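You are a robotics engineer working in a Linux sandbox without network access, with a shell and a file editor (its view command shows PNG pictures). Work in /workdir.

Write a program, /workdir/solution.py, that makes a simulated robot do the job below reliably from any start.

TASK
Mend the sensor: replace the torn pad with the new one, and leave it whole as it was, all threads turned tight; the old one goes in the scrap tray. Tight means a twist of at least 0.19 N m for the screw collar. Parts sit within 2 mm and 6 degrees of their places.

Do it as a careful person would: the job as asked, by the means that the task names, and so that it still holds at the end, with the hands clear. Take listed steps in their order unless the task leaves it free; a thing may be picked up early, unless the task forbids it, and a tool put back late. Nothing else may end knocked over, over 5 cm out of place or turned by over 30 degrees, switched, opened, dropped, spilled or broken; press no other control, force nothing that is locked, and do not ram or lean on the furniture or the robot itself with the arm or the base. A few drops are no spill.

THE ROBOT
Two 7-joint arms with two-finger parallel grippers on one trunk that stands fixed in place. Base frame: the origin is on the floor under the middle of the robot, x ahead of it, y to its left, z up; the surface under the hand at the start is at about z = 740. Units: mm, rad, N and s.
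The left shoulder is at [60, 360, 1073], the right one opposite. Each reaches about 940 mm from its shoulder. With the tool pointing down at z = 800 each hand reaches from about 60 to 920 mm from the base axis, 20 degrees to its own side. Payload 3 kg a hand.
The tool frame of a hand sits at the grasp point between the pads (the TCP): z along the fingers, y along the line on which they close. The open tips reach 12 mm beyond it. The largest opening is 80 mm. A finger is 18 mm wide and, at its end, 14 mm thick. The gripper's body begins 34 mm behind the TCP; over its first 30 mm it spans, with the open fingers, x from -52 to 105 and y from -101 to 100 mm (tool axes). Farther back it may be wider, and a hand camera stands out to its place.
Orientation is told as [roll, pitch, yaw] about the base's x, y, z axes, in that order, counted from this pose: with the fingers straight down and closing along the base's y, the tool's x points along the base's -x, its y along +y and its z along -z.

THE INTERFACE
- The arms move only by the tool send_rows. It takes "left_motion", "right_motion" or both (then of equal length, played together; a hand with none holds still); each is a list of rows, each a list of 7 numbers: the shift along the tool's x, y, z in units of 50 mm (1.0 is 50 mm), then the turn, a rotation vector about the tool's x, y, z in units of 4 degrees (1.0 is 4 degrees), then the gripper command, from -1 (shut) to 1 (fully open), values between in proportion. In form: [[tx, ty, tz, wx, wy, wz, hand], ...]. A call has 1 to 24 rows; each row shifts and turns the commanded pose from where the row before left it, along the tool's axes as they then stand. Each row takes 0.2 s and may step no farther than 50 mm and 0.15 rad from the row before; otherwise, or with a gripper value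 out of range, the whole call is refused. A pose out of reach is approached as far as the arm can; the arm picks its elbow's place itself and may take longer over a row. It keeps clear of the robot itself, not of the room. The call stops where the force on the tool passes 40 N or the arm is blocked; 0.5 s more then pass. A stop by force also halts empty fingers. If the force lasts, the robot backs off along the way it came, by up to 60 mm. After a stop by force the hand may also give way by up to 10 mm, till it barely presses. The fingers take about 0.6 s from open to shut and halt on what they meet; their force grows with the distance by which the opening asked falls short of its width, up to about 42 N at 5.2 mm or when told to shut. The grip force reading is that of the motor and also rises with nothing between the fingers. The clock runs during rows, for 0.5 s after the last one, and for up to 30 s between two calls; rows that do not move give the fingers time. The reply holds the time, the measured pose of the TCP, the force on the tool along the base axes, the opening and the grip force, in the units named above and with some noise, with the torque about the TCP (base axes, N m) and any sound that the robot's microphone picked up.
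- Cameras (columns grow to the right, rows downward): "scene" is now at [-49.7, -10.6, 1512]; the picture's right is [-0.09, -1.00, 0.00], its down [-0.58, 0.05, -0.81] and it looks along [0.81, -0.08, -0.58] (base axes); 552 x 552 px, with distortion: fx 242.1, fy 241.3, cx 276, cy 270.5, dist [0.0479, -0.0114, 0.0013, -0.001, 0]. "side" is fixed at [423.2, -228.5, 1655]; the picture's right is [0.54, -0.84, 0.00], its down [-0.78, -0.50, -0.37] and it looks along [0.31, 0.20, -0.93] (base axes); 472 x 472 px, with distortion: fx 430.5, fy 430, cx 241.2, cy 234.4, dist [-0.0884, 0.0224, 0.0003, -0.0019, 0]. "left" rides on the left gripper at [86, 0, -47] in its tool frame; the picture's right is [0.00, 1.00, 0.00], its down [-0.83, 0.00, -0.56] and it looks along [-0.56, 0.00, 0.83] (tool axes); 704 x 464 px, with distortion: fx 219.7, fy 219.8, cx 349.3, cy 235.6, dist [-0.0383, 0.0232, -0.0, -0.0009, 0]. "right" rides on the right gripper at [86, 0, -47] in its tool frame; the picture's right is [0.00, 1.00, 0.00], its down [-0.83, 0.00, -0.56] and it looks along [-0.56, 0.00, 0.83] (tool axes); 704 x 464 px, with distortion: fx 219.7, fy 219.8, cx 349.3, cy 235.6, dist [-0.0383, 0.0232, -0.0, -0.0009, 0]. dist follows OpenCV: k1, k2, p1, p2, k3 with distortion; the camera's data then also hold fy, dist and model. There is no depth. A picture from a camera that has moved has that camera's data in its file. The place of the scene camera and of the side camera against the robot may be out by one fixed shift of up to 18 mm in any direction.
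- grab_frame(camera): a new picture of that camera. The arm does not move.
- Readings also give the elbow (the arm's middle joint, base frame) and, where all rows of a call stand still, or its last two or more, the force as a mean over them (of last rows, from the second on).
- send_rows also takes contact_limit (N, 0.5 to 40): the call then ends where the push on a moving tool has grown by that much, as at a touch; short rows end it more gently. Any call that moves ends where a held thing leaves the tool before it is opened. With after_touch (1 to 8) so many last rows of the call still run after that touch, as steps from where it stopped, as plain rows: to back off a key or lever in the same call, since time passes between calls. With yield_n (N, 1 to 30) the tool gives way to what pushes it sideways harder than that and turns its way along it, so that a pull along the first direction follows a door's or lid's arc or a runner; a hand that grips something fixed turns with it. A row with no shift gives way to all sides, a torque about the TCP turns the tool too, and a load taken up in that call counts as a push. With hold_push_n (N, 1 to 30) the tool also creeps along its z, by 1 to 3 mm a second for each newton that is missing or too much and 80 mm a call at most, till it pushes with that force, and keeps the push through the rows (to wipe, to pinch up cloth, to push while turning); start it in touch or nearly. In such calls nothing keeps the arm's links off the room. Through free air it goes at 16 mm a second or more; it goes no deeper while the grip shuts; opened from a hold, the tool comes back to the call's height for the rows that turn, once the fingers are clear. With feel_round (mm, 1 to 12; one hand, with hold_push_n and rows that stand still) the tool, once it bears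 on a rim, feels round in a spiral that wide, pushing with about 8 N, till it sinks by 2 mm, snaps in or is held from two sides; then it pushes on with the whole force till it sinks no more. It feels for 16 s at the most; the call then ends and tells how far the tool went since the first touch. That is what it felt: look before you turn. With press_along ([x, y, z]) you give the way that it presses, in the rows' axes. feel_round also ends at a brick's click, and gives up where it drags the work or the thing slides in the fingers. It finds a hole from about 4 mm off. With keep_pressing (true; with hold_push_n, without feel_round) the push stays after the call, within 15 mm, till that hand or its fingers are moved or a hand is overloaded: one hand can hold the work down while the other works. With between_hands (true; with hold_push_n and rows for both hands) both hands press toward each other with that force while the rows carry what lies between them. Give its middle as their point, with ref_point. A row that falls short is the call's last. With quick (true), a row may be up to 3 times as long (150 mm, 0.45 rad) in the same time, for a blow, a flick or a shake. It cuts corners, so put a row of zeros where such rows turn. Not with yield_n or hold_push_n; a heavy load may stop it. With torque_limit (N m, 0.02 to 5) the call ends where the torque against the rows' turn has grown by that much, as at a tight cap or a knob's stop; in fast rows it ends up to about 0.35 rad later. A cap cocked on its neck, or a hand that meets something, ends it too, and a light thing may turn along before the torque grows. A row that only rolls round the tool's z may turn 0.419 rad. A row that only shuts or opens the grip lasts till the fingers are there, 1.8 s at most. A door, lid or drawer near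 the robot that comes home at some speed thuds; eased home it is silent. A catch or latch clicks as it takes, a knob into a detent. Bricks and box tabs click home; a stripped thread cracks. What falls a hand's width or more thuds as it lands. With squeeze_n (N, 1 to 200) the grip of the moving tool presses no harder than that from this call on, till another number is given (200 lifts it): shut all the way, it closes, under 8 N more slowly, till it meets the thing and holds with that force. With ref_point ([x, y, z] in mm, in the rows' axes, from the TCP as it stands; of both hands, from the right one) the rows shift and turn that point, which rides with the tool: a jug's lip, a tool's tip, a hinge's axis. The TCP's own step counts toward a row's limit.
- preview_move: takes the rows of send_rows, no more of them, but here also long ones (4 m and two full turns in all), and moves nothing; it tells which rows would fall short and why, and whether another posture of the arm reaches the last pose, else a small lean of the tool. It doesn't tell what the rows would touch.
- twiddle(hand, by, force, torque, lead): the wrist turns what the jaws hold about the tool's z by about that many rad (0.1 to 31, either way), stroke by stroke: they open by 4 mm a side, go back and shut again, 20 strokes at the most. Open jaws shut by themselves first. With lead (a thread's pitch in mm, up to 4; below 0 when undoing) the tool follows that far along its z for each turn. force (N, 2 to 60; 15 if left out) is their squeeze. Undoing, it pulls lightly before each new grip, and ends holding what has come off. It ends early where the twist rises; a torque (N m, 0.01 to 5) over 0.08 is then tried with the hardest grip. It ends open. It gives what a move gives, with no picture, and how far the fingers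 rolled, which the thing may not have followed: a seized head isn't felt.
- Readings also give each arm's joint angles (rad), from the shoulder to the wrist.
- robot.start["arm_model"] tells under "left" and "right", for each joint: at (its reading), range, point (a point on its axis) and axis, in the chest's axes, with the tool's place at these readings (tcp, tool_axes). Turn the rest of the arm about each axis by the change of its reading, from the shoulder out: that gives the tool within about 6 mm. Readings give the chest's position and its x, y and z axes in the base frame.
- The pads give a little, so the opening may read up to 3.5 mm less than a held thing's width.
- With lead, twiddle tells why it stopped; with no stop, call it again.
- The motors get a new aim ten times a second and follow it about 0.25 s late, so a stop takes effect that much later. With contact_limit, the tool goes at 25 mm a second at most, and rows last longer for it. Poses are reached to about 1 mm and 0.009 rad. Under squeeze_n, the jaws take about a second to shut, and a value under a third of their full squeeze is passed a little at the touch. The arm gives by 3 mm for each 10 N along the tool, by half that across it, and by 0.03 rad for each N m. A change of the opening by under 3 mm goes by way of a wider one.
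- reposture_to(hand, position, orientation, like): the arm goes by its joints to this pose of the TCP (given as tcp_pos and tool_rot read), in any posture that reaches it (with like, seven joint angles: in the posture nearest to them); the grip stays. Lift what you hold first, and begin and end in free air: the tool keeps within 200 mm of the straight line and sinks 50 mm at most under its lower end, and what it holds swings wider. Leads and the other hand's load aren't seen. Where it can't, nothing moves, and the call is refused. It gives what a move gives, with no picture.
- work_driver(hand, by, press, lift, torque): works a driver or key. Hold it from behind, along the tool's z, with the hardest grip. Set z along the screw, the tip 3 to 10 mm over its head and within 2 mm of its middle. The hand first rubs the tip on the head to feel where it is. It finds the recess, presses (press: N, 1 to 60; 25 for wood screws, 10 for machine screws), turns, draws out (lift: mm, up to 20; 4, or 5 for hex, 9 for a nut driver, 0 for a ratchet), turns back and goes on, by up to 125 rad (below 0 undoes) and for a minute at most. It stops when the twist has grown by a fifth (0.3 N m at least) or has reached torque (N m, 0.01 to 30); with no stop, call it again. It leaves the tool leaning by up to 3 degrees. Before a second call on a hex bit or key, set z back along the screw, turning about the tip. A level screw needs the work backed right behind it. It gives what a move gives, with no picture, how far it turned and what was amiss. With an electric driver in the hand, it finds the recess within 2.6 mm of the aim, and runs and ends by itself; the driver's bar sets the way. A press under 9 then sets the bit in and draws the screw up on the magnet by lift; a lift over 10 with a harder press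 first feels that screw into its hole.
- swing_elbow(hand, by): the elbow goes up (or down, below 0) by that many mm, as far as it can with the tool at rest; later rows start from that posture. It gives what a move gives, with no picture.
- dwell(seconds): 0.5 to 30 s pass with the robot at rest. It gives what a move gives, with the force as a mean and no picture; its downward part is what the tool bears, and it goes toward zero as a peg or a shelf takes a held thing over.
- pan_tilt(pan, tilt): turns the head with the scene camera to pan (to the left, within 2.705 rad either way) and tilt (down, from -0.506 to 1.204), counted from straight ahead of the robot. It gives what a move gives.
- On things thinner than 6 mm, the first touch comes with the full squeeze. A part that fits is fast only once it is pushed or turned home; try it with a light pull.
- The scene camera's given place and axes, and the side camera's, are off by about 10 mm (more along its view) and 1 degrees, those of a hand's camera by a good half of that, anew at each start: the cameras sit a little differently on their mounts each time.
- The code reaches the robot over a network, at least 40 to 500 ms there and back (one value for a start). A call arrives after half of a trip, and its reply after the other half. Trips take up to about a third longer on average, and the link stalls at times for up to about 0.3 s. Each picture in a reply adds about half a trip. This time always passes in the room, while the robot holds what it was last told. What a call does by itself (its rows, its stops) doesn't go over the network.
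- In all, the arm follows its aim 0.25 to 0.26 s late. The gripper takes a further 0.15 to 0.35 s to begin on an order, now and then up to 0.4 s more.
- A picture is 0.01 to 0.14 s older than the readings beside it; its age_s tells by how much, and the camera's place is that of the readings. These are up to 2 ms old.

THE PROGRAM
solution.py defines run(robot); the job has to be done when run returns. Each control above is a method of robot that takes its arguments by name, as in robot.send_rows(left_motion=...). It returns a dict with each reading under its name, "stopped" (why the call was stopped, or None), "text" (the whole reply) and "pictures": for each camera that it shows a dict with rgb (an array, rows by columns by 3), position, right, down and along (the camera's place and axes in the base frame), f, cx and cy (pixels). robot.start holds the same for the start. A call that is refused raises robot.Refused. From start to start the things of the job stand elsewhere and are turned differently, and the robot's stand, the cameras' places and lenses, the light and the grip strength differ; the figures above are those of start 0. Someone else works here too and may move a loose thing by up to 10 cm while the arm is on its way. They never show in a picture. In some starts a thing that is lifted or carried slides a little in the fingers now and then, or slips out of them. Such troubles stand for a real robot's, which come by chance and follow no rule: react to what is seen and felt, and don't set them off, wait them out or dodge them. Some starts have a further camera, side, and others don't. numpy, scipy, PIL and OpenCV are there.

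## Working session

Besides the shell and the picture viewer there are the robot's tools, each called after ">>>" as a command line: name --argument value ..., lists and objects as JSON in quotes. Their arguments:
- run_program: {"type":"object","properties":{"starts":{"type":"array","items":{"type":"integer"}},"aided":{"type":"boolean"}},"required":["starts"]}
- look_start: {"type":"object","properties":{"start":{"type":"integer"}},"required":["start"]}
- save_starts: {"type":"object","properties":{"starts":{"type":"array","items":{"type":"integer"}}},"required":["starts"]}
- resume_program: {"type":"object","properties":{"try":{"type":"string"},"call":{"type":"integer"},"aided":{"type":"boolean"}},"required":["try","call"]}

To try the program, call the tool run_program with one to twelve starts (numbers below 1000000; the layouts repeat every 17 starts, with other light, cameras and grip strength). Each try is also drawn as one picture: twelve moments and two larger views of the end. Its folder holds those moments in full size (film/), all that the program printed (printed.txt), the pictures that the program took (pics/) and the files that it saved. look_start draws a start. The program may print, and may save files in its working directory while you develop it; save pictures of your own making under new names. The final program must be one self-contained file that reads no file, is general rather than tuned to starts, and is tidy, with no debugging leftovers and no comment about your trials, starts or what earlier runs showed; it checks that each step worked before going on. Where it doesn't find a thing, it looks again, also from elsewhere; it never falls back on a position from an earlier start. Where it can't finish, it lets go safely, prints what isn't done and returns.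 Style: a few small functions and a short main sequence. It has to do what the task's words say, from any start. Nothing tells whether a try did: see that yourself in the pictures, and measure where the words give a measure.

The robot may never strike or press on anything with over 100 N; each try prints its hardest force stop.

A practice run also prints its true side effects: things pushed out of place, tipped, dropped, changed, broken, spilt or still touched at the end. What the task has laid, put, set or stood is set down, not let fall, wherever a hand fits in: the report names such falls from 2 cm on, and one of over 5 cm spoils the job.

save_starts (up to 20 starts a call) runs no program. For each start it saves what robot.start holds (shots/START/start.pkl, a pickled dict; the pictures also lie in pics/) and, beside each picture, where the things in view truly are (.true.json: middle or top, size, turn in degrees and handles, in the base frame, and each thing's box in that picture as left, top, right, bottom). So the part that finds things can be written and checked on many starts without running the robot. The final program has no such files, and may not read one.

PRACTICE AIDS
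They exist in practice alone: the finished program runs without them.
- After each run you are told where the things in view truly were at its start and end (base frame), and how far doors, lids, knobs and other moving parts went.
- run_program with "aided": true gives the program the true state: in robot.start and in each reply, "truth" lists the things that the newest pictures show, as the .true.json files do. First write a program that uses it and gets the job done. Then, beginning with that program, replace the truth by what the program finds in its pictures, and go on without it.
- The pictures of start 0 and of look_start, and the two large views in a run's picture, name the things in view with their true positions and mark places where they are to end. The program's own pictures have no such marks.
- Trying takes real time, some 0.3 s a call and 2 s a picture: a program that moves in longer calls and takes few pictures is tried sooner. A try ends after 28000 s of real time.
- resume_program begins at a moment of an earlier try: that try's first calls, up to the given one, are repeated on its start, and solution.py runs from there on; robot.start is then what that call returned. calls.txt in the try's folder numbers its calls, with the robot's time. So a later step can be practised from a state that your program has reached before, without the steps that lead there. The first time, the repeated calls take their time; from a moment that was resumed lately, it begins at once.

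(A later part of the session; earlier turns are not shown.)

```bash
cd /workdir && ls && ls dev && cat dev/main.py
```

```text
dev
lg.sh
list.py
mont.py
pics
runs
shots
solution.py
start0
debug.py
e1.py
e10.py
e11.py
e2.py
e3.py
e4.py
e5.py
e6.py
e7.py
e8.py
e9.py
ed.py
lib0.py
main.py
mounts.pkl
t1.py
t2.py
t3.py
t4.py
t5.py
t6.py
t7.py
tools.py
v0.py
"""Mends the touch sensor: collar, ring and torn pad come off, the new pad, ring and collar go on.

All parts are round, so each is found by fitting its profile to the edges in a hand camera's picture.
Lengths are in mm; a part's pose is its foot (the middle of its underside) and its axis."""
from collections import namedtuple

import cv2
import numpy as np
from scipy import ndimage, optimize
from scipy.spatial.transform import Rotation

UP = np.array([0., 0., 1.])
TABLE_GUESS = 740.        # the table's height until it has been felt
TIPS = 12.3               # the fingertips' length beyond the TCP
TRAVEL = 120.             # the TCP's height over the table that clears all things on it
PITCH = 1.5               # of the collar's thread
TIGHT = 0.32              # N m; well over the 0.19 that is asked for
STROKE = (-70., 90.)      # the yaws, in degrees, between which the hand turns the collar
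TRAY_SIZE, TRAY_FLOOR, TRAY_RIM = (110., 140.), 4., 28.

STILL = np.zeros(3), np.zeros(3)

Pose = namedtuple('Pose', 'foot axis')


class Mishap(Exception):
    """A step went wrong; it may be tried again."""


# Geometry

def unit(v):
    return v / np.maximum(np.linalg.norm(v, axis=-1, keepdims=True), 1e-9)


def apart(a, b):
    """The distance in the table's plane."""
    return np.linalg.norm(np.asarray(a)[..., :2] - np.asarray(b)[..., :2], axis=-1)


def tilt(axis):
    return np.degrees(np.arccos(np.clip(axis[2], -1, 1)))


def turned(rotvec):
    return Rotation.from_rotvec(rotvec).as_matrix()


def upright_to(axis):
    """The least turn that takes the vertical to axis."""
    cross = np.cross(UP, axis)
    sine = np.linalg.norm(cross)
    return turned((cross / sine if sine > 1e-6 else np.array([1., 0, 0])) * np.arctan2(sine, axis[2]))


def tool_axes(yaw=0., pitch=0., roll=0.):
    return Rotation.from_euler('xyz', [roll, pitch, yaw], degrees=True).as_matrix() * [-1, 1, -1]


def circle(radius, height, count=24):
    a = np.linspace(0, 2 * np.pi, count, endpoint=False)
    return np.stack([radius * np.cos(a), radius * np.sin(a), np.full(count, float(height))], 1)


class Shape:
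    """A round part: its profile (radius, height), counter-clockwise, and the corners that always show as edges."""

    def __init__(self, profile, marked):
        self.profile, self.marked = np.array(profile, float), marked
        self.radius, self.height = self.profile.max(0)
        solid = np.zeros((int(self.height * 4) + 4, int(self.radius * 4) + 4), np.uint8)
        cv2.fillPoly(solid, [np.round(self.profile * 4 + 1).astype(np.int32)], 1)
        self.solid = cv2.erode(solid, np.ones((3, 3), np.uint8))

    def outline(self, eye, spacing):
        """Points and tangents of the edges that are seen from eye, all in the part's own frame."""
        far, bearing = np.hypot(*eye[:2]), np.arctan2(eye[1], eye[0])
        sides = np.roll(self.profile, -1, 0) - self.profile
        points, tangents = [], []
        for k, (r, z) in enumerate(self.profile):
            a = np.linspace(0, 2 * np.pi, int(2 * np.pi * r / spacing), endpoint=False)
            facing = [dz * (far * np.cos(a - bearing) - r) - dr * (eye[2] - z) for dr, dz in sides[[k - 1, k]]]
            a = a[(facing[0] * facing[1] < 0) | (k in self.marked)]
            points.append(np.stack([r * np.cos(a), r * np.sin(a), np.full_like(a, z)], 1))
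            tangents.append(np.stack([-np.sin(a), np.cos(a), 0 * a], 1))
            if sides[k, 1] > 5 and far > r:
                heights = z + np.arange(1, sides[k, 1] - 0.5, spacing * np.linalg.norm(eye) / far)
                for a in bearing + np.arccos(r / far) * np.array([-1, 1]):
                    points.append([r * np.cos(a), r * np.sin(a), 0] + heights[:, None] * UP)
                    tangents.append(np.tile(UP, (len(heights), 1)))
        points, tangents = np.vstack(points), np.vstack(tangents)
        rays = points[:, None] + unit(eye - points)[:, None] * np.arange(1, 70, 1.5)[:, None]
        rows = np.clip(np.round(rays[..., 2] * 4 + 1), 0, len(self.solid) - 1).astype(int)
        cols = np.clip(np.round(np.hypot(rays[..., 0], rays[..., 1]) * 4 + 1), 3, self.solid.shape[1] - 1).astype(int)
        seen = ~self.solid[rows, cols].any(1)
        return points[seen], tangents[seen]


# face: a circle (radius, height) that shows the part's colour; warmth: the range of log(red / blue) there;
# grip: the TCP's height over the foot; seat, entry: the foot's heights over the table in the sensor and at its mouth.
Part = namedtuple('Part', 'name shape face warmth grip seat entry', defaults=(0, 0, 0))
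BLUE, GREY, ORANGE = (-9, -0.6), (-0.45, 0.35), (0.5, 9)
PAD = Shape([(0, 0), (17.5, 0), (18.9, 1.4), (18.9, 13.4), (18, 14.3), (14.3, 14.3), (14.3, 27.2), (13.5, 29.2),
             (11.5, 30), (0, 30)], [3, 5])
TORN_PAD = Part('torn pad', PAD, (10, 30), ORANGE, 18.3, 52, 57)
NEW_PAD = Part('new pad', PAD, (10, 30), GREY, 18.3, 52, 57)
RING = Part('clamp ring', Shape([(16.6, 0), (22.5, 0), (22.5, 9.2), (15.1, 9.2)], [2, 3]), (19, 9), ORANGE, 13.3, 66, 82)
COLLAR = Part('screw collar', Shape([(25, 0), (27.3, 0), (28.4, 2), (28.4, 30.8), (26.4, 33.4), (18.2, 33.4), (18.2, 28.6),
                                     (25, 28.6)], [5]), (22.5, 33), BLUE, 20, 46, 76)
SENSOR = Part('sensor', Shape([(0, 8.7), (29.7, 8.7), (29.7, 44.5), (28.5, 46), (28.6, 48.4), (28.6, 77), (26.6, 79),
                               (18.2, 79), (18.2, 75), (14.5, 75), (14.5, 79), (13.5, 81), (11.5, 82), (0, 82)],
                              [1, 4, 7]), (22.5, 79), BLUE)


# Pictures

def sample(image, pixels, outside=0.):
    return cv2.remap(image, pixels.astype(np.float32), None, cv2.INTER_LINEAR, borderValue=(outside,) * 4)


class View:
    """A picture, freed of distortion, with its camera's place (mount: its shift and turn from the given place)."""

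    def __init__(self, pic, mount):
        self.f, self.c = np.array([pic['f'], pic.get('fy', pic['f'])]), np.array([pic['cx'], pic['cy']])
        matrix = np.array([[self.f[0], 0, self.c[0]], [0, self.f[1], self.c[1]], [0, 0, 1]])
        rgb = np.asarray(pic['rgb'], np.float32)
        maps = cv2.initUndistortRectifyMap(matrix, np.array(pic.get('dist', np.zeros(5)), float), None, matrix,
                                           rgb.shape[1::-1], cv2.CV_32FC1)
        self.rgb = np.clip(cv2.remap(rgb, *maps, cv2.INTER_CUBIC, borderMode=cv2.BORDER_REPLICATE), 0, 255)
        axes = Rotation.from_matrix(np.array([pic['right'], pic['down'], pic['along']]).T).as_matrix()
        self.given = np.array(pic['position'], float), axes
        self.set_mount(mount)
        soft = cv2.GaussianBlur(self.rgb, (0, 0), 0.7)
        grey = soft.mean(2, keepdims=True)
        tones = np.dstack([grey, 2 * (soft - grey)])
        level = 32 * (cv2.GaussianBlur(grey, (0, 0), 6)[..., None] + 12)
        self.slope = [cv2.Scharr(tones, -1, 1, 0) / level, cv2.Scharr(tones, -1, 0, 1) / level]
        ratios = np.log(soft[..., :1] + 4) - np.log(soft[..., 1:] + 4)
        self.redness, self.warmth = np.moveaxis(ratios - np.median(ratios, (0, 1)), 2, 0).copy()

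    def set_mount(self, mount):
        eye, axes = self.given
        self.eye, self.axes = eye + axes @ mount[:3], axes @ turned(mount[3:])

    def project(self, points):
        local = (points - self.eye) @ self.axes
        return local[..., :2] / np.maximum(local[..., 2:], 1) * self.f + self.c

    def on_plane(self, pixel, z):
        ray = np.append((np.asarray(pixel) - self.c) / self.f, 1) @ self.axes.T
        return self.eye + ray * (z - self.eye[2]) / min(ray[2], -1e-3)

    def across(self, pixels, normals):
        """How steeply the tones change along the normals."""
        gx, gy = (sample(slope, pixels) for slope in self.slope)
        return np.linalg.norm(gx * normals[..., :1] + gy * normals[..., 1:], axis=-1)

    def shows_colour(self, part, pose):
        face = self.project(circle(*part.face) @ upright_to(pose.axis).T + pose.foot)
        return part.warmth[0] < np.median(sample(self.warmth, face[None])) < part.warmth[1]


def edges(view, shape, pose, spacing=2.):
    """A part's seen edges: the points in its own frame, their pixels and their normals in the picture."""
    frame = upright_to(pose.axis)
    points, tangents = shape.outline((view.eye - pose.foot) @ frame, spacing)
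    pixels = view.project(points @ frame.T + pose.foot)
    along = unit(view.project((points + 0.1 * tangents) @ frame.T + pose.foot) - pixels)
    return points, pixels, along[:, ::-1] * [1, -1]


def snap_to_edges(view, pixels, normals, reach):
    """The picture's edge next to each pixel, with a weight for how sure it is."""
    steps = np.arange(-reach - 0.5, reach + 0.6, 0.25)
    steep = view.across(pixels[:, None] + normals[:, None] * steps[:, None], normals[:, None])
    steep = ndimage.gaussian_filter1d(steep, 1.5, axis=1, mode='nearest')
    peak = (steep[:, 1:-1] >= steep[:, :-2]) & (steep[:, 1:-1] > steep[:, 2:])
    worth = peak * steep[:, 1:-1] / (steep[:, 1:-1] + 0.03) * np.exp(-0.5 * (steps[1:-1] / reach) ** 2)
    return pixels + normals * steps[worth.argmax(1) + 1, None], worth.max(1)


def agreement(view, shape, pose):
    """From 0 (as by chance) to 1: how well the picture's edges run along the part's."""
    _, pixels, normals = edges(view, shape, pose)
    near = pixels[:, None] + normals[:, None] * np.array([-1, 0, 1.])[:, None]
    across, along = (view.across(near, n[:, None]) ** 2 for n in (normals, normals[:, ::-1] * [1, -1]))
    return float(((across - along).sum(1) / ((across + along).sum(1) + 3 * 0.012 ** 2)).mean())


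def adjust(views, shape, pose_of, start, spread, reaches=(5, 3, 2, 1.5, 1.5)):
    """Fits parameters, each known to within its spread, till the edges of pose_of(parameters) lie on those in the views."""
    start, spread = np.array(start, float), np.array(spread, float)
    x = np.zeros(len(start))
    for reach in reaches:
        pose = pose_of(start + x * spread)
        matches = []
        for view in views:
            points, pixels, normals = edges(view, shape, pose)
            matches.append((view, points, normals, *snap_to_edges(view, pixels, normals, reach)))

        def misses(x):
            foot, axis = pose_of(start + x * spread)
            frame = upright_to(axis)
            return np.concatenate([((view.project(points @ frame.T + foot) - found) * normals).sum(1)
                                   for view, points, normals, found, _ in matches])

        sure = np.concatenate([match[4] for match in matches])
        for _ in range(3):
            miss = misses(x)
            slopes = np.stack([(misses(x + 1e-3 * e) - miss) / 1e-3 for e in np.eye(len(x))], 1)
            weighted = slopes.T * (sure / (1 + (2.5 * miss / reach) ** 2) ** 2)
            x = x - np.linalg.solve(weighted @ slopes + np.eye(len(x)), weighted @ miss + x)
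    return start + x * spread


def fit(views, shape, guesses, rise=2., lean=0.03):
    """The agreement and the pose of the best fit from these guesses; rise and lean: how unsure height and axis are."""
    fits = []
    for guess in guesses:
        def pose_of(p):
            return Pose(p[:3], upright_to(guess.axis) @ unit(np.append(p[3:], 1)))
        pose = pose_of(adjust(views, shape, pose_of, [*guess.foot, 0, 0], [5, 5, rise, lean, lean]))
        fits.append((min(agreement(view, shape, pose) for view in views), pose))
    return max(fits, key=lambda found: found[0])


def candidates(view, shape, near, within, count):
    """The poses that suit the picture's edges best, with the axis and height of near and within so many mm of it."""
    gx, gy = view.slope
    xx, yy, xy = (cv2.GaussianBlur((a * b).sum(2), (0, 0), 0.8) for a, b in ((gx, gx), (gy, gy), (gx, gy)))
    grain = np.dstack([xx - yy, 2 * xy]) / (xx + yy + 0.015 ** 2)[..., None]
    rows, cols = xx.shape
    tile, rim = 20, 200
    padded = np.pad(grain, ((rim, rim), (rim, rim), (0, 0)))
    windows = np.lib.stride_tricks.sliding_window_view(padded, (tile, tile), (0, 1))
    scores = np.zeros((rows + tile, cols + tile), np.float32)
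    for v in range(0, rows, tile):
        for u in range(0, cols, tile):
            foot = view.on_plane((u + tile / 2, v + tile / 2), near.foot[2])
            scale = np.linalg.norm(foot - view.eye) / view.f[0]
            if apart(foot, near.foot) > within + tile * scale or scale > 2.8:
                continue
            _, pixels, n = edges(view, shape, Pose(foot, near.axis), max(2., 2 * scale))
            corner = np.clip(np.round(pixels - tile / 2).astype(int) + rim, 0, [cols + rim, rows + rim])
            wanted = np.stack([n[:, 0] ** 2 - n[:, 1] ** 2, 2 * n[:, 0] * n[:, 1]], 1) / len(n)
            scores[v:v + tile, u:u + tile] = np.tensordot(wanted, windows[corner[:, 1], corner[:, 0]], 2)
    peaks = np.argwhere((scores == ndimage.maximum_filter(scores, 7)) & (scores > 0.1))
    peaks = sorted(peaks, key=lambda p: -scores[tuple(p)])
    return [Pose(view.on_plane(p[::-1], near.foot[2]), near.axis) for p in peaks[:count]]


def spot(views, part, near, within, rise=2.):
    """The part's pose if all the pictures show it within so many mm of near, else None."""
    fits = [fit(views, part.shape, [guess], rise) for guess in candidates(views[0], part.shape, near, within, 8)]
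    fits = [(score, pose) for score, pose in fits if score > 0.6 and views[0].shows_colour(part, pose)]
    return max(fits, key=lambda found: found[0])[1] if fits else None


def fit_mount(views, part, near):
    """The camera's mount and the part's foot, from several views of the part as it stands at the height of near."""
    seen = []
    for view in views:
        view.set_mount(np.zeros(6))
        guesses = [guess for rise in (-8, 0, 8) for guess in candidates(view, part.shape, Pose(near + rise * UP, UP), 30, 1)]
        if not guesses:
            raise Mishap(f'the {part.name} was lost from sight')
        seen.append((fit([view], part.shape, guesses, 8, 1e-4)[1].foot - view.eye) @ view.axes)

    def pose_of(p):
        for view in views:
            view.set_mount(p[2:])
        return Pose(np.append(p[:2], near[2]), UP)

    def misses(p):
        foot = pose_of(p).foot
        return np.concatenate([(foot - view.eye) @ view.axes - at for view, at in zip(views, seen)] + [p[2:] / spread[2:]])

    spread = np.array([10, 10, 5, 5, 5, 0.01, 0.01, 0.01])
    start = optimize.least_squares(misses, np.append(near[:2], np.zeros(6)), x_scale=spread).x
    p = adjust(views, part.shape, pose_of, start, spread, (3, 2, 1.5, 1.5))
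    pose = pose_of(p)
    if min(agreement(view, part.shape, pose) for view in views) < 0.65:
        raise Mishap(f'the views of the {part.name} do not agree')
    return p[2:], pose.foot


def table_grid(middle, half, step):
< truncated lines 324-495 >
...      self.feel_table(foot)
            hand.mount, foot = fit_mount(views, part, self.over(foot, 0))
        hand.calibrated = True
        return foot

    def feel_table(self, foot):
        """Finds the table's height by touching the collar's top with the fingertips."""
        hand, top = self.hand, SENSOR.face[1] + TIPS
        hand.jaws(42)
        hand.go(self.over(foot, top + 12), tool_axes())
        if not hand.feel(self.over(foot, top - 14), step=1):
            raise Mishap('the fingers did not meet the collar')
        self.table = hand.at[2] - top
        hand.go(self.over(foot, top + 12))

    def find_sensor(self):
        self.park(self.hands[1])
        foot = self.search(SENSOR, np.array([650., 0.]), 300).foot
        if self.hand.spare_reach(self.over(foot, TRAVEL)) < 10:
            self.hands.reverse()
            self.use(self.hands[0])
        self.sensor = self.calibrate(SENSOR, self.over(foot, 0))
        self.poses = {part.name: Pose(self.seat(part), UP) for part in (COLLAR, RING, TORN_PAD)}

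    def find_tray(self):
        for view in self.views_around(self.sensor + [-30, 100, 0]):
            middle = spot_tray(view, self.sensor)
            if middle is not None:
                return middle
        raise Mishap('the scrap tray was not found')

    def find_free_place(self, hands):
        """A clear place on the table, on the near side of the sensor, that these hands reach."""
        grid = table_grid(self.sensor - [100, 0, 0], 300, 2.)
        for view in self.views_around(self.sensor - [110, 0, 0]):
            room = free_room(view, grid)
            for pose in self.poses.values():
                room = np.minimum(room, apart(grid, pose.foot) - 30)
            away = grid - self.sensor
            allowed = ((away[..., 0] < -100) | (np.abs(away[..., 1]) > 150)) & (away[..., 0] < 0) & (room > 55)
            allowed &= np.all([hand.spare_reach(grid) > 40 for hand in hands], 0)
            if allowed.any():
                worth = np.minimum(room, 75) - 0.15 * apart(grid, self.sensor)
                return grid[allowed][worth[allowed].argmax()]
        raise Mishap('there is no free place on the table')

    def find(self, part):
        """Looks for a part where it was last, then all over the table."""
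        def look_closely(near):
            view = self.look_over(near.foot + [40, 0, 0], TRAVEL)
            return spot([view], part, near, 25, 2 if self.hand.calibrated else 8)

        last = self.poses.get(part.name)
        pose = last and look_closely(last)
        pose = pose or look_closely(self.search(part, last.foot if last else self.sensor - [0, 60, 0], 220))
        if pose is None:
            raise Mishap(f'the {part.name} is no longer where it was seen')
        self.poses[part.name] = pose
        return pose

    def approach(self, point, attempt):
        """Tool axes with which the gripper's body clears the sensor when the TCP is at point."""
        stack = [part for part in (COLLAR, RING, TORN_PAD, NEW_PAD)
                 if part.name in self.poses and apart(self.poses[part.name].foot, self.sensor) < 15]
        rims = np.vstack([circle(30, 46), circle(23, 57)] + [circle(p.shape.radius, p.seat + p.shape.height) for p in stack])
        choices = sorted(((yaw, pitch) for yaw in range(-60, 91, 15) for pitch in (0, -7, 7, -14)),
                         key=lambda c: abs(c[0] - (0, 45, -45, 90)[attempt % 4]) + 8 * abs(c[1]))
        for axes in (tool_axes(*choice) for choice in choices):
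            x, y, z = ((rims + self.sensor - point) @ axes).T
            if self.hand.spare_reach(point, axes) > 0 and not ((x > -56) & (x < 109) & (np.abs(y) < 105) & (z < -32)).any():
                return axes
        raise Mishap('the gripper cannot get there')

    def grasp(self, part, attempt):
        """Takes hold of a part that was just found, looking again on the way down."""
        hand, pose = self.hand, self.poses[part.name]
        axes = self.approach(pose.foot + part.grip * UP, attempt)
        grip = part.grip + 9 * abs(axes[2, 0])
        hand.jaws(min(80., 2 * part.shape.radius + 22))
        self.travel(pose.foot + (part.shape.height + TIPS + 10) * UP, axes)
        views = []
        for height in (grip + 5, grip):
            views.append(hand.look())
            score, seen = fit(views, part.shape, [pose], rise=0.5)
            if score < 0.55 or apart(seen.foot, pose.foot) > 6:
                raise Mishap(f'the {part.name} is no longer where it was seen')
            pose = seen
            aim = pose.foot + height * UP
            if hand.feel(aim, step=3) and hand.at[2] > aim[2] + 2:
                raise Mishap(f'the fingers met something on the way to the {part.name}')
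        if abs(hand.at[2] - aim[2]) > 0.8:
            hand.feel(np.append(hand.at[:2], aim[2]))
        self.close_on(part, pose)

    def close_on(self, part, pose):
        self.hand.jaws(0)
        self.held = part
        self.check_grip()
        foot, axis = (pose.foot - self.hand.at) @ self.hand.axes, pose.axis @ self.hand.axes
        self.hold = Pose(foot * [1, 0, 1], axis)

    def check_grip(self):
        if abs(self.hand.width - 2 * self.held.shape.radius) > 3.5:
            raise Mishap(f'the {self.held.name} is not rightly between the fingers')

    def held_pose(self):
        return Pose(self.hand.at + self.hand.axes @ self.hold.foot, self.hand.axes @ self.hold.axis)

    def look_at_hold(self):
        """Measures how the held part now sits in the fingers."""
        hand, (foot, axis) = self.hand, self.held_pose()
        self.check_grip()
        pivot = hand.at + 8 * hand.axes[:, 2]
        guesses = [Pose(pivot + swing @ (foot - pivot) + hand.axes @ slide, swing @ axis)
                   for swing in (turned(hand.axes[:, 1] * angle) for angle in (0, -0.2, 0.2))
                   for slide in ([0, 0, 0], [0, 0, 3], [3, 0, 0], [-3, 0, 0])]
        views = [hand.look()]
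        score, pose = max(fit(views, self.held.shape, guesses[:1], lean=0.015), fit(views, self.held.shape, guesses, lean=0.05),
                          key=lambda found: found[0] - 0.06 * (found[1].axis @ axis < 0.9995))
        if score < 0.5:
            raise Mishap(f'the {self.held.name} has shifted in the fingers')
        self.hold = Pose((pose.foot - hand.at) @ hand.axes, pose.axis @ hand.axes)

    def upright_hold(self, foot, yaw):
        """The TCP and the tool's axes with which the held part stands upright on that point."""
        axes = upright_to(tool_axes(yaw) @ self.hold.axis).T @ tool_axes(yaw)
        return foot - axes @ self.hold.foot, axes

    def lift(self):
        hand, clear = self.hand, self.held_pose().foot[2] + self.held.entry - self.held.seat
        while self.held_pose().foot[2] < clear:
            if not hand.pull(clear + 4 - self.held_pose().foot[2]):
                raise Mishap(f'the {self.held.name} did not come away')
            self.check_grip()
        hand.go(self.over(hand.at, TRAVEL), step=20)
        self.look_at_hold()

    def lower(self, goal, clearance, yaw=0.):
        """Lowers the held part onto goal, by touch from that clearance on; returns how far it stays above."""
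        self.travel(*self.upright_hold(goal + (clearance + 16) * UP, yaw))
        self.look_at_hold()
        self.hand.go(*self.upright_hold(goal + (clearance + 9) * UP, yaw))
        for height in np.arange(clearance + 3, -16, -7):
            if self.hand.feel(goal + height * UP - self.hand.axes @ self.hold.foot):
                self.check_grip()
                return self.held_pose().foot[2] - goal[2]
        raise Mishap(f'the {self.held.name} met nothing to stand on')

    def release(self):
        hand, part = self.hand, self.held
        self.poses[part.name], self.held = Pose(self.held_pose().foot, UP), None
        hand.jaws(min(80., hand.width + 16))
        hand.go(self.over(hand.at, TRAVEL), step=20)

    def let_go(self):
        """After a mishap: sets down what is still held, opens the fingers and rises."""
        hand = self.hand
        hand.send([STILL] * 2)
        if self.held is not None:
            if hand.width > 5:
                hand.feel(self.over(hand.at, TIPS - 3), step=3)
            self.poses[self.held.name], self.held = Pose(self.held_pose().foot, UP), None
        hand.jaws(min(80., max(hand.width + 16, 60.)))
        hand.glide(np.append(hand.at[:2], max(hand.at[2], self.table + TRAVEL)), step=20)

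    def seated(self, part):
        """Whether two pictures show the part in its place in the sensor."""
        views = []
        for yaw in (70, -20):
            self.travel(self.over(self.sensor, TRAVEL), tool_axes(yaw))
            views.append(self.hand.look())
        score, pose = fit(views, part.shape, [Pose(self.seat(part) + rise * UP, UP) for rise in (0, 4)])
        if score < 0.6 or not views[0].shows_colour(part, pose):
            return False
        self.poses[part.name] = pose
        return apart(pose.foot, self.sensor) < 1.8 and abs(pose.foot[2] - self.seat(part)[2]) < 1.5 and tilt(pose.axis) < 4

    def grip_collar(self, yaw):
        """Takes a new hold of the collar on the sensor, with the hand turned to that yaw."""
        hand, point = self.hand, self.seat(COLLAR) + (COLLAR.grip + 2) * UP
        self.held = None
        hand.jaws(74)
        if hand.at[2] > point[2] + 10:
            self.travel(point + 30 * UP, tool_axes(yaw))
            if hand.feel(point, step=4):
                raise Mishap('the fingers met something on the way to the collar')
        elif not hand.roll(hand.yaw() - yaw, 20):
            raise Mishap('the hand was stopped while turning back')
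        if np.linalg.norm(hand.at - point) > 1:
            hand.go(point, tool_axes(yaw), within=1.5)
        self.close_on(COLLAR, Pose(self.seat(COLLAR) + 4.5 * UP, UP))

    def unscrew(self, caught):
        """Undoes the collar stroke by stroke, with a light pull, till it comes away.

        One that is caught at the thread's mouth has to be turned in a little first."""
        hand, stroke = self.hand, STROKE[1] - STROKE[0]
        for count in range(14):
            self.grip_collar(STROKE[0] + 50 * caught)
            if caught:
                hand.roll(50, 10, torque_limit=0.2)
            caught = not hand.roll(-stroke, 20, -PITCH * stroke / 360 - 1.5, torque_limit=0.25 if count else 2)
            if hand.pull(6):
                return
        raise Mishap('the collar did not come off')

    def tighten(self):
        """Turns the held collar down till it bears, then on in small steps till it is tight."""
        hand, stroke = self.hand, STROKE[1] - STROKE[0]
        for _ in range(14):
            if not hand.roll(stroke, 10, PITCH * stroke / 360, torque_limit=0.15):
                break
            self.grip_collar(STROKE[1])
        self.grip_collar(30)
        for _ in range(40):
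            hand.roll(1.5, 1.5)
            if hand.twist > TIGHT:
                return
        raise Mishap('the collar did not come tight')

    def pick(self, part, attempt):
        """Finds a part, with a hand that reaches it, and lifts it."""
        pose = self.find(part)
        if self.hand.spare_reach(pose.foot) < -30:
            self.use(min(self.hands, key=lambda hand: apart(pose.foot, hand.shoulder)))
            pose = self.find(part)
        if not self.hand.calibrated:
            self.poses[part.name] = Pose(self.calibrate(part, self.over(pose.foot, 0)), UP)
        if part is COLLAR and apart(pose.foot, self.sensor) < 4 and pose.foot[2] < self.seat(part)[2] + 6:
            self.unscrew(caught=pose.foot[2] > self.seat(part)[2] + 2.5)
        else:
            self.grasp(part, attempt)
        self.lift()

    def set_aside(self, part, attempt, hands=None):
        place = self.find_free_place(hands or [self.hand])
        self.pick(part, attempt)
        if self.lower(place, 2) > 3:
            raise Mishap(f'the {part.name} met something on the table')
        self.release()

    def hand_on(self, part, hand, attempt):
        """Sees to it that this hand can take the part from where it is, and makes it the working one."""
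        if part.name not in self.poses:
            self.use(hand)
            self.find(part)
        foot = self.poses[part.name].foot
        if hand.spare_reach(foot) < -30 or (not hand.calibrated and apart(foot, self.sensor) < 60):
            self.set_aside(part, attempt, self.hands)
        self.use(hand)

    def scrap(self, part, attempt):
        tray = self.find_tray()
        self.hand_on(part, next((hand for hand in self.hands if hand.spare_reach(tray) > 10), self.hands[1]), attempt)
        self.pick(part, attempt)
        for _ in range(3):
            seen = spot_tray(self.look_over(tray + [32, 0, 0], 160), self.sensor)
            tray, before = self.find_tray() if seen is None else seen, tray
            if apart(tray, before) < 20:
                break
        if self.lower(tray, 2) > 3:
            raise Mishap(f'the {part.name} did not reach the floor of the tray')
        self.release()
        pose = self.find(part)
        tray = spot_tray(self.look_over(pose.foot + [32, 0, 0], 160), self.sensor)
        if tray is None or apart(pose.foot, tray) > 45:
            raise Mishap(f'the {part.name} is not seen in the tray')

    def put_on(self, part, attempt):
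        self.hand_on(part, self.hands[0], attempt)
        self.pick(part, attempt)
        play = 6.5 if part is COLLAR else 2
        for _ in range(4):
            if self.lower(self.seat(part), part.entry - part.seat, STROKE[1] if part is COLLAR else 0) < play:
                break
        if part is COLLAR:
            self.tighten()
        self.release()
        if not self.seated(part):
            raise Mishap(f'the {part.name} does not sit in its place')

    def persist(self, step, *what):
        """Tries a step till it has worked, a few times at most."""
        for attempt in range(5):
            try:
                return step(*what, attempt) if what else step()
            except Mishap as mishap:
                print(f'Trouble: {mishap}.')
                self.let_go()
        raise Mishap('it went wrong too often')


def run(robot):
    bench = Bench(robot)
    steps = [('find the sensor', bench.find_sensor),
             ('take off the collar', bench.set_aside, COLLAR),
             ('take off the ring', bench.set_aside, RING),
             ('put the torn pad in the tray', bench.scrap, TORN_PAD),
             ('fit the new pad', bench.put_on, NEW_PAD),
             ('fit the ring', bench.put_on, RING),
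             ('screw the collar tight', bench.put_on, COLLAR)]
    try:
        while steps:
            bench.persist(*steps[0][1:])
            steps.pop(0)
        bench.park(bench.hand)
    except (Mishap, robot.Refused) as trouble:
        print(f'Gave up: {trouble}.')
        bench.let_go()
    print('Not done: ' + ', '.join(step[0] for step in steps) + '.' if steps else 'The sensor is mended.')
```

```bash
cd /workdir && cat dev/debug.py && cat lg.sh && cat dev/tools.py && cat dev/ed.py && ls -d runs* tries* 2>/dev/null; ls -R | head -50
```

```text
# ---------------- development logging (not part of the final program)
import builtins, time, pickle, traceback, sys as _sys
_log = open('log.txt', 'w', buffering=1)
_state = dict(n=0, truth={}, last='', t=0)
def _say(*a): builtins.print(*a, file=_log)
def print(*a):
    builtins.print(*a); _say('!!!', *a)
def _r(v, d=1): return np.round(np.asarray(v, float), d).tolist()
def _stack():
    f = _sys._getframe(2); names = []
    while f:
        if f.f_code.co_filename == _stack.__code__.co_filename and not f.f_code.co_name.startswith(('_', '<')) and f.f_code.co_name not in ('run', 'persist', 'send', 'glide', 'travel'):
            names.append(f.f_code.co_name)
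        f = f.f_back
    return '>'.join(names[::-1])
class _Spy:
    def __init__(s, robot): s._robot = robot; s.start = robot.start; s.Refused = robot.Refused
    def __getattr__(s, name):
        def _call(**kw):
            r = getattr(s._robot, name)(**kw); _state['n'] += 1
            side = 'left' if 'left_motion' in kw or kw.get('camera') == 'left' or kw.get('hand') == 'left' else 'right'
            if name == 'grab_frame':
                _say(f"{_state['n']:3d} PIC {_stack()}")
            elif f'{side}_tcp_pos' in r:
                extra = [x for x in r['text'].split('\n') if not x.startswith(('left_', 'right_', 'chest', 'head pan', 'time_s', 'right joints', 'left joints', 'done'))]
                _say(f"{_state['n']:3d} {r['time_s']:.0f}s {_stack()} {side[0].upper()}{_r(r[side+'_tcp_pos'])} r{_r(np.degrees(r[side+'_tool_rot']))} F{_r(r[side+'_wrist_force'],0)} T{r[side+'_wrist_torque'][2]} w{r[side+'_grip_width']}", ('>> ' + ' | '.join(extra)) if extra else '')
            if r.get('truth'):
                ch = []
                for t in r['truth']:
                    if 'centre' not in t: continue
                    v = ([int(x) for x in t['centre']], t.get('tilt'))
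                    if _state['truth'].get(t['name']) != v: ch.append(f"{t['name']}{v[0]}t{v[1]}")
                    _state['truth'][t['name']] = v
                if ch: _say('        *', ' '.join(ch))
                if name == 'grab_frame': pickle.dump(r['truth'], open(f"truth_{_state['n']:03d}.pkl", 'wb'))
            return r
        return _call
def _trace(owner, name, show):
    f = getattr(owner, name) if owner else globals()[name]
    def _g(*a, **k):
        r = f(*a, **k); _say('     =', name, show(r, *a)); return r
    if owner: setattr(owner, name, _g)
    else: globals()[name] = _g
def _p(p): return None if p is None else f'{_r(p.foot)} tilt {tilt(p.axis):.1f}'
_fit = fit
def fit(*a, **k):
    r = _fit(*a, **k)
    if r[0] > 0.5 or _sys._getframe(1).f_code.co_name not in ('<listcomp>', 'spot'): _say(f'     = fit {r[0]:.2f}', _p(r[1]))
    return r
_trace(None, 'spot', lambda r, *a: f'{a[1].name} {_p(r)}')
_trace(None, 'spot_tray', lambda r, *a: None if r is None else _r(r))
_trace(None, 'fit_mount', lambda r, *a: f'{_r(r[0], 5)} {_r(r[1], 2)}')
_trace(Bench, 'feel_table', lambda r, b, *a: b.table)
_trace(Bench, 'find_free_place', lambda r, *a: _r(r))
_trace(Bench, 'look_at_hold', lambda r, b, *a: f'{_r(b.hold.foot)} {_r(np.degrees(b.hold.axis[:2]))}')
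_trace(Bench, 'lower', lambda r, *a: round(r, 1))
_run = run
def run(robot):
    try: _run(_Spy(robot))
    except Exception:
        _say(traceback.format_exc()); raise
#!/bin/bash
# lg.sh run from to [grep -v pattern]
awk -v a=$2 -v b=$3 '/^ *[0-9]+ /{n=$1+0} n>=a&&n<=b' runs/$1/log.txt | grep -v "${4:-PIC}" | sed 's/>> stops so far[^|]*|\?/>>/; s/>> *stopped in row \([0-9]*\) ([a-z]* hand): the force on the tool changed.*/STOP\1/; s/>>$//; s/set_aside>//; s/views_around>//; s/look_over>//; s/look_closely>//; s/, /,/g; s/\.0\([],]\)/\1/g; s/^ *\*/   */' | cut -c1-220
import pickle,glob,json,cv2,numpy as np
from PIL import Image
def load(run,name,cam='right'):
    r=pickle.load(open(f'/workdir/runs/{run}/{name}.pkl','rb'))
    return r['pictures'][cam],r
def tr(r): return {x['name']:x for x in r['truth']}
def overlay(view,pix,size=110,sc=4,text='',centre=None):
    c=pix.mean(0) if centre is None else centre
    M=np.array([[sc,0,-(c[0]-size/2)*sc],[0,sc,-(c[1]-size/2)*sc]],float)
    im=cv2.warpAffine(view.rgb,M,(int(size*sc),int(size*sc)),flags=cv2.INTER_CUBIC)
    im=np.clip(im*170/np.percentile(im,90),0,255).astype(np.uint8)
    for p in pix:
        q=M[:,:2]@p+M[:,2]; cv2.circle(im,(int(round(q[0])),int(round(q[1]))),1,(0,255,0),-1)
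    cv2.putText(im,text,(4,14),cv2.FONT_HERSHEY_SIMPLEX,0.45,(255,255,0),1)
    return im
def sheet(ims,cols,name):
    h=max(i.shape[0] for i in ims); w=max(i.shape[1] for i in ims)
    W=np.zeros((-(-len(ims)//cols)*h,cols*w,3),np.uint8)
    for k,i in enumerate(ims):
        if i.ndim==2: i=np.dstack([i]*3)
        W[k//cols*h:k//cols*h+i.shape[0],k%cols*w:k%cols*w+i.shape[1]]=i
    Image.fromarray(W).save('/workdir/pics/'+name)
import re
def pic(run,n,cam=None):
    ns=[int(l.split()[0]) for l in open(f'/workdir/runs/{run}/log.txt') if ' PIC ' in l]
    fs=sorted((f for f in glob.glob(f'/workdir/runs/{run}/pics/*.png') if '/000_' not in f),key=lambda f:int(f.split('/')[-1].split('_')[0]))
    assert len(ns)==len(fs),(len(ns),len(fs))
    f=fs[ns.index(n)]
    d=json.load(open(f[:-4]+'.json')); d['rgb']=np.array(Image.open(f).convert('RGB')); d['cam']=f[:-4].split('_')[-1]; return d
def mounts(run):
    L=open(f'/workdir/runs/{run}/log.txt').read().split('\n'); out={}; side='right'
    for l in L:
        m=re.search(r' ([LR])\[',l)
        if m: side='left' if m[1]=='L' else 'right'
        if '= fit_mount' in l: out[side]=np.array(eval(l[l.index('['):l.index(']')+1]))
    return out
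def truth_at(run,n): return {x['name']:x for x in pickle.load(open(f'/workdir/runs/{run}/truth_{n:03d}.pkl','rb'))}
class Ed:
    def __init__(s,f='/workdir/dev/main.py'): s.f=f; s.s=open(f).read()
    def rep(s,a,b):
        assert s.s.count(a)==1,(s.s.count(a),a); s.s=s.s.replace(a,b)
    def between(s,a,b,new):
        assert s.s.count(a)==1,(s.s.count(a),a); i=s.s.index(a); j=s.s.index(b,i+len(a)); s.s=s.s[:i]+new+s.s[j:]
    def save(s): open(s.f,'w').write(s.s)
runs
.:
dev
lg.sh
list.py
mont.py
pics
runs
shots
solution.py
start0

./dev:
debug.py
e1.py
e10.py
e11.py
e2.py
e3.py
e4.py
e5.py
e6.py
e7.py
e8.py
e9.py
ed.py
lib0.py
main.py
mounts.pkl
t1.py
t2.py
t3.py
t4.py
t5.py
t6.py
t7.py
tools.py
v0.py

./pics:
card.png
fit_bare.png
fit_collar.png
fit_old.png
fit_pad.png
fit_ring.png
free.png
m1.png
m2.png
m3.png
m_scene.png
```

```bash
cd /workdir && sed -n 255,440p dev/main.py
```

```text
    fits = [fit(views, part.shape, [guess], rise) for guess in candidates(views[0], part.shape, near, within, 8)]
    fits = [(score, pose) for score, pose in fits if score > 0.6 and views[0].shows_colour(part, pose)]
    return max(fits, key=lambda found: found[0])[1] if fits else None


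def fit_mount(views, part, near):
    """The camera's mount and the part's foot, from several views of the part as it stands at the height of near."""
    seen = []
    for view in views:
        view.set_mount(np.zeros(6))
        guesses = [guess for rise in (-8, 0, 8) for guess in candidates(view, part.shape, Pose(near + rise * UP, UP), 30, 1)]
        if not guesses:
            raise Mishap(f'the {part.name} was lost from sight')
        seen.append((fit([view], part.shape, guesses, 8, 1e-4)[1].foot - view.eye) @ view.axes)

    def pose_of(p):
        for view in views:
            view.set_mount(p[2:])
        return Pose(np.append(p[:2], near[2]), UP)

    def misses(p):
        foot = pose_of(p).foot
        return np.concatenate([(foot - view.eye) @ view.axes - at for view, at in zip(views, seen)] + [p[2:] / spread[2:]])

    spread = np.array([10, 10, 5, 5, 5, 0.01, 0.01, 0.01])
    start = optimize.least_squares(misses, np.append(near[:2], np.zeros(6)), x_scale=spread).x
    p = adjust(views, part.shape, pose_of, start, spread, (3, 2, 1.5, 1.5))
    pose = pose_of(p)
    if min(agreement(view, part.shape, pose) for view in views) < 0.65:
        raise Mishap(f'the views of the {part.name} do not agree')
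    return p[2:], pose.foot


def table_grid(middle, half, step):
    steps = np.arange(-half, half + 1, step)
    return middle + np.stack([*np.meshgrid(steps, steps, indexing='ij'), np.zeros((len(steps),) * 2)], 2)


def spot_tray(view, near):
    """The middle of the red tray's floor, or None; near lies on the table. Its plan is red at both foot and rim."""
    grid = table_grid(near, 500, 2.)
    red = np.logical_and(*(sample(view.redness, view.project(grid + z * UP)) > 0.55 for z in (2, TRAY_RIM - 2)))
    red = cv2.morphologyEx(red.astype(np.uint8), cv2.MORPH_CLOSE, np.ones((7, 7), np.uint8))
    for contour in cv2.findContours(red, cv2.RETR_EXTERNAL, cv2.CHAIN_APPROX_SIMPLE)[0]:
        (col, row), size, _ = cv2.minAreaRect(contour)
        if np.abs(2 * np.sort(size) - TRAY_SIZE).max() < 22:
            return grid[round(row), round(col)] + TRAY_FLOOR * UP
    return None


def free_room(view, grid):
    """For each point of a grid on the table, how far the nearest edge or unseen place is."""
    steep = np.sqrt(sum((slope ** 2).sum(2) for slope in view.slope))
    cluttered = sample(cv2.dilate(steep, np.ones((2, 2))), view.project(grid), outside=1.) > 0.04
    return ndimage.distance_transform_edt(np.pad(~cluttered, 1))[1:-1, 1:-1] * apart(grid[0, 0], grid[0, 1])


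# The robot

class Hand:
    """One arm with its gripper and camera."""

    def __init__(self, robot, side):
        self.robot, self.side = robot, side
        self.shoulder = np.array([60., 360. if side == 'left' else -360., 1073.])
        self.mount, self.calibrated = np.zeros(6), False
        self.opening = 80.
        self.note(robot.start)

    def note(self, reply):
        self.at = np.array(reply[f'{self.side}_tcp_pos'], float)
        self.axes = tool_axes(*np.degrees(reply[f'{self.side}_tool_rot'])[::-1])
        self.width, self.twist = reply[f'{self.side}_grip_width'], reply[f'{self.side}_wrist_torque'][2]

    def spare_reach(self, point, axes=tool_axes()):
        """By how much the arm is short of being stretched, with the TCP at point."""
        wrist = point - 207 * axes[:, 2]
        return 714 - np.hypot(apart(wrist, self.shoulder) - 88, wrist[..., 2] - self.shoulder[2])

    def look(self):
        return View(self.robot.grab_frame(camera=self.side)['pictures'][self.side], self.mount)

    def send(self, steps, **limits):
        """Plays steps (a shift in mm and a turn in rad, along the tool's axes); tells whether none was stopped."""
        rows = [[*map(float, np.divide(shift, 50)), *map(float, np.degrees(turn) / 4), self.opening / 40 - 1]
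                for shift, turn in steps]
        for first in range(0, len(rows), 24):
            reply = self.robot.send_rows(**{f'{self.side}_motion': rows[first:first + 24]}, **limits)
            self.note(reply)
            if reply['stopped']:
                return False
        return True

    def glide(self, point, axes=None, step=40., **limits):
        """Goes straight to a pose; tells whether it was not stopped."""
        shift = point - self.at
        turn = np.zeros(3) if axes is None else Rotation.from_matrix(self.axes.T @ axes).as_rotvec()
        turn = turn * (np.linalg.norm(turn) > 0.012)
        count = int(max(np.linalg.norm(shift) / step, np.linalg.norm(turn) / 0.14)) + 1
        steps = [(shift / count @ self.axes @ turned(turn * k / count), turn / count) for k in range(count)]
        return self.send(steps + [STILL] * 2, **limits)

    def go(self, point, axes=None, within=6., step=40.):
        """Goes to a pose through free air, and corrects what is left over."""
        for _ in range(3):
            if not self.glide(point, axes, step):
                raise Mishap(f'the {self.side} arm was stopped on its way')
            if np.linalg.norm(self.at - point) < within:
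                return
        if np.linalg.norm(self.at - point) > 6:
            raise Mishap(f'the {self.side} arm fell short of its aim')

    def feel(self, point, step=1.5, force=4):
        """Moves gently; tells whether it met something."""
        return not self.glide(point, step=step, contact_limit=force)

    def pull(self, rise):
        """Pulls up lightly; tells whether what is held came along."""
        start = self.at
        self.feel(start + rise * UP, step=2.5, force=8)
        return self.at[2] > start[2] + 2.5

    def jaws(self, opening, squeeze=25):
        self.opening = opening
        self.send([STILL], squeeze_n=squeeze)

    def roll(self, degrees, step, sink=0., **limits):
        """Turns clockwise about the tool's axis while sinking by so many mm; tells whether it was not stopped."""
        count = int(np.ceil(abs(degrees) / step))
        return self.send([(UP * sink / count, UP * np.radians(degrees) / count)] * count, **limits)

    def yaw(self):
        return np.degrees(np.arctan2(-self.axes[1, 0], -self.axes[0, 0]))

    def travel(self, point, axes, lowest, within=6.):
        """Goes to a pose by a way that stays at or over the height lowest till it is over the pose."""
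        if self.at[2] < lowest - 6 and apart(self.at, point) > 8:
            self.go(np.append(self.at[:2], lowest), step=25)
        if point[2] < lowest - 6 and apart(self.at, point) > 8:
            self.go(np.append(point[:2], lowest), axes)
        self.go(point, axes, within)


class Bench:
    """The work on the sensor, with what is known of where things are."""

    def __init__(self, robot):
        self.hands = [Hand(robot, 'right'), Hand(robot, 'left')]
        self.hand = self.hands[0]
        self.table, self.sensor = TABLE_GUESS, None
        self.poses = {}
        self.held = None

    def over(self, point, height):
        return np.append(point[:2], self.table + height)

    def seat(self, part):
        return self.over(self.sensor, part.seat)

    def travel(self, point, axes=tool_axes(), within=6.):
        self.hand.travel(point, axes, self.table + TRAVEL, within)

    def park(self, hand):
        hand.travel(self.over(hand.shoulder * [1, 1.15, 0] + [370, 0, 0], 320), tool_axes(), self.table + TRAVEL)

    def use(self, hand):
        """Makes this hand the working one, with the other out of its way."""
        if hand is not self.hand:
            self.park(self.hand)
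            self.hand = hand

    def look_over(self, point, height):
        """A picture from that height in which the point lies well in view, taken from as near as the hand gets."""
        aim = self.over(point, height) - [0.2 * height, 0, 0]
        aim[:2] += unit(aim[:2] - self.hand.shoulder[:2]) * min(self.hand.spare_reach(aim) - 5, 0)
        self.travel(aim)
        return self.hand.look()

    def views_around(self, point, height=260.):
        """Pictures of the table from over the point, then from places round it."""
        for shift in [(0, 0), (50, -130), (-110, -130), (-110, 110), (50, 130), (-60, -280), (-60, 260)]:
            yield self.look_over(point[:2] + shift, height)

    def search(self, part, point, height):
        """Looks all round a point for a standing part. A second picture from the side tells it from a printed one."""
        hand = self.hand
```

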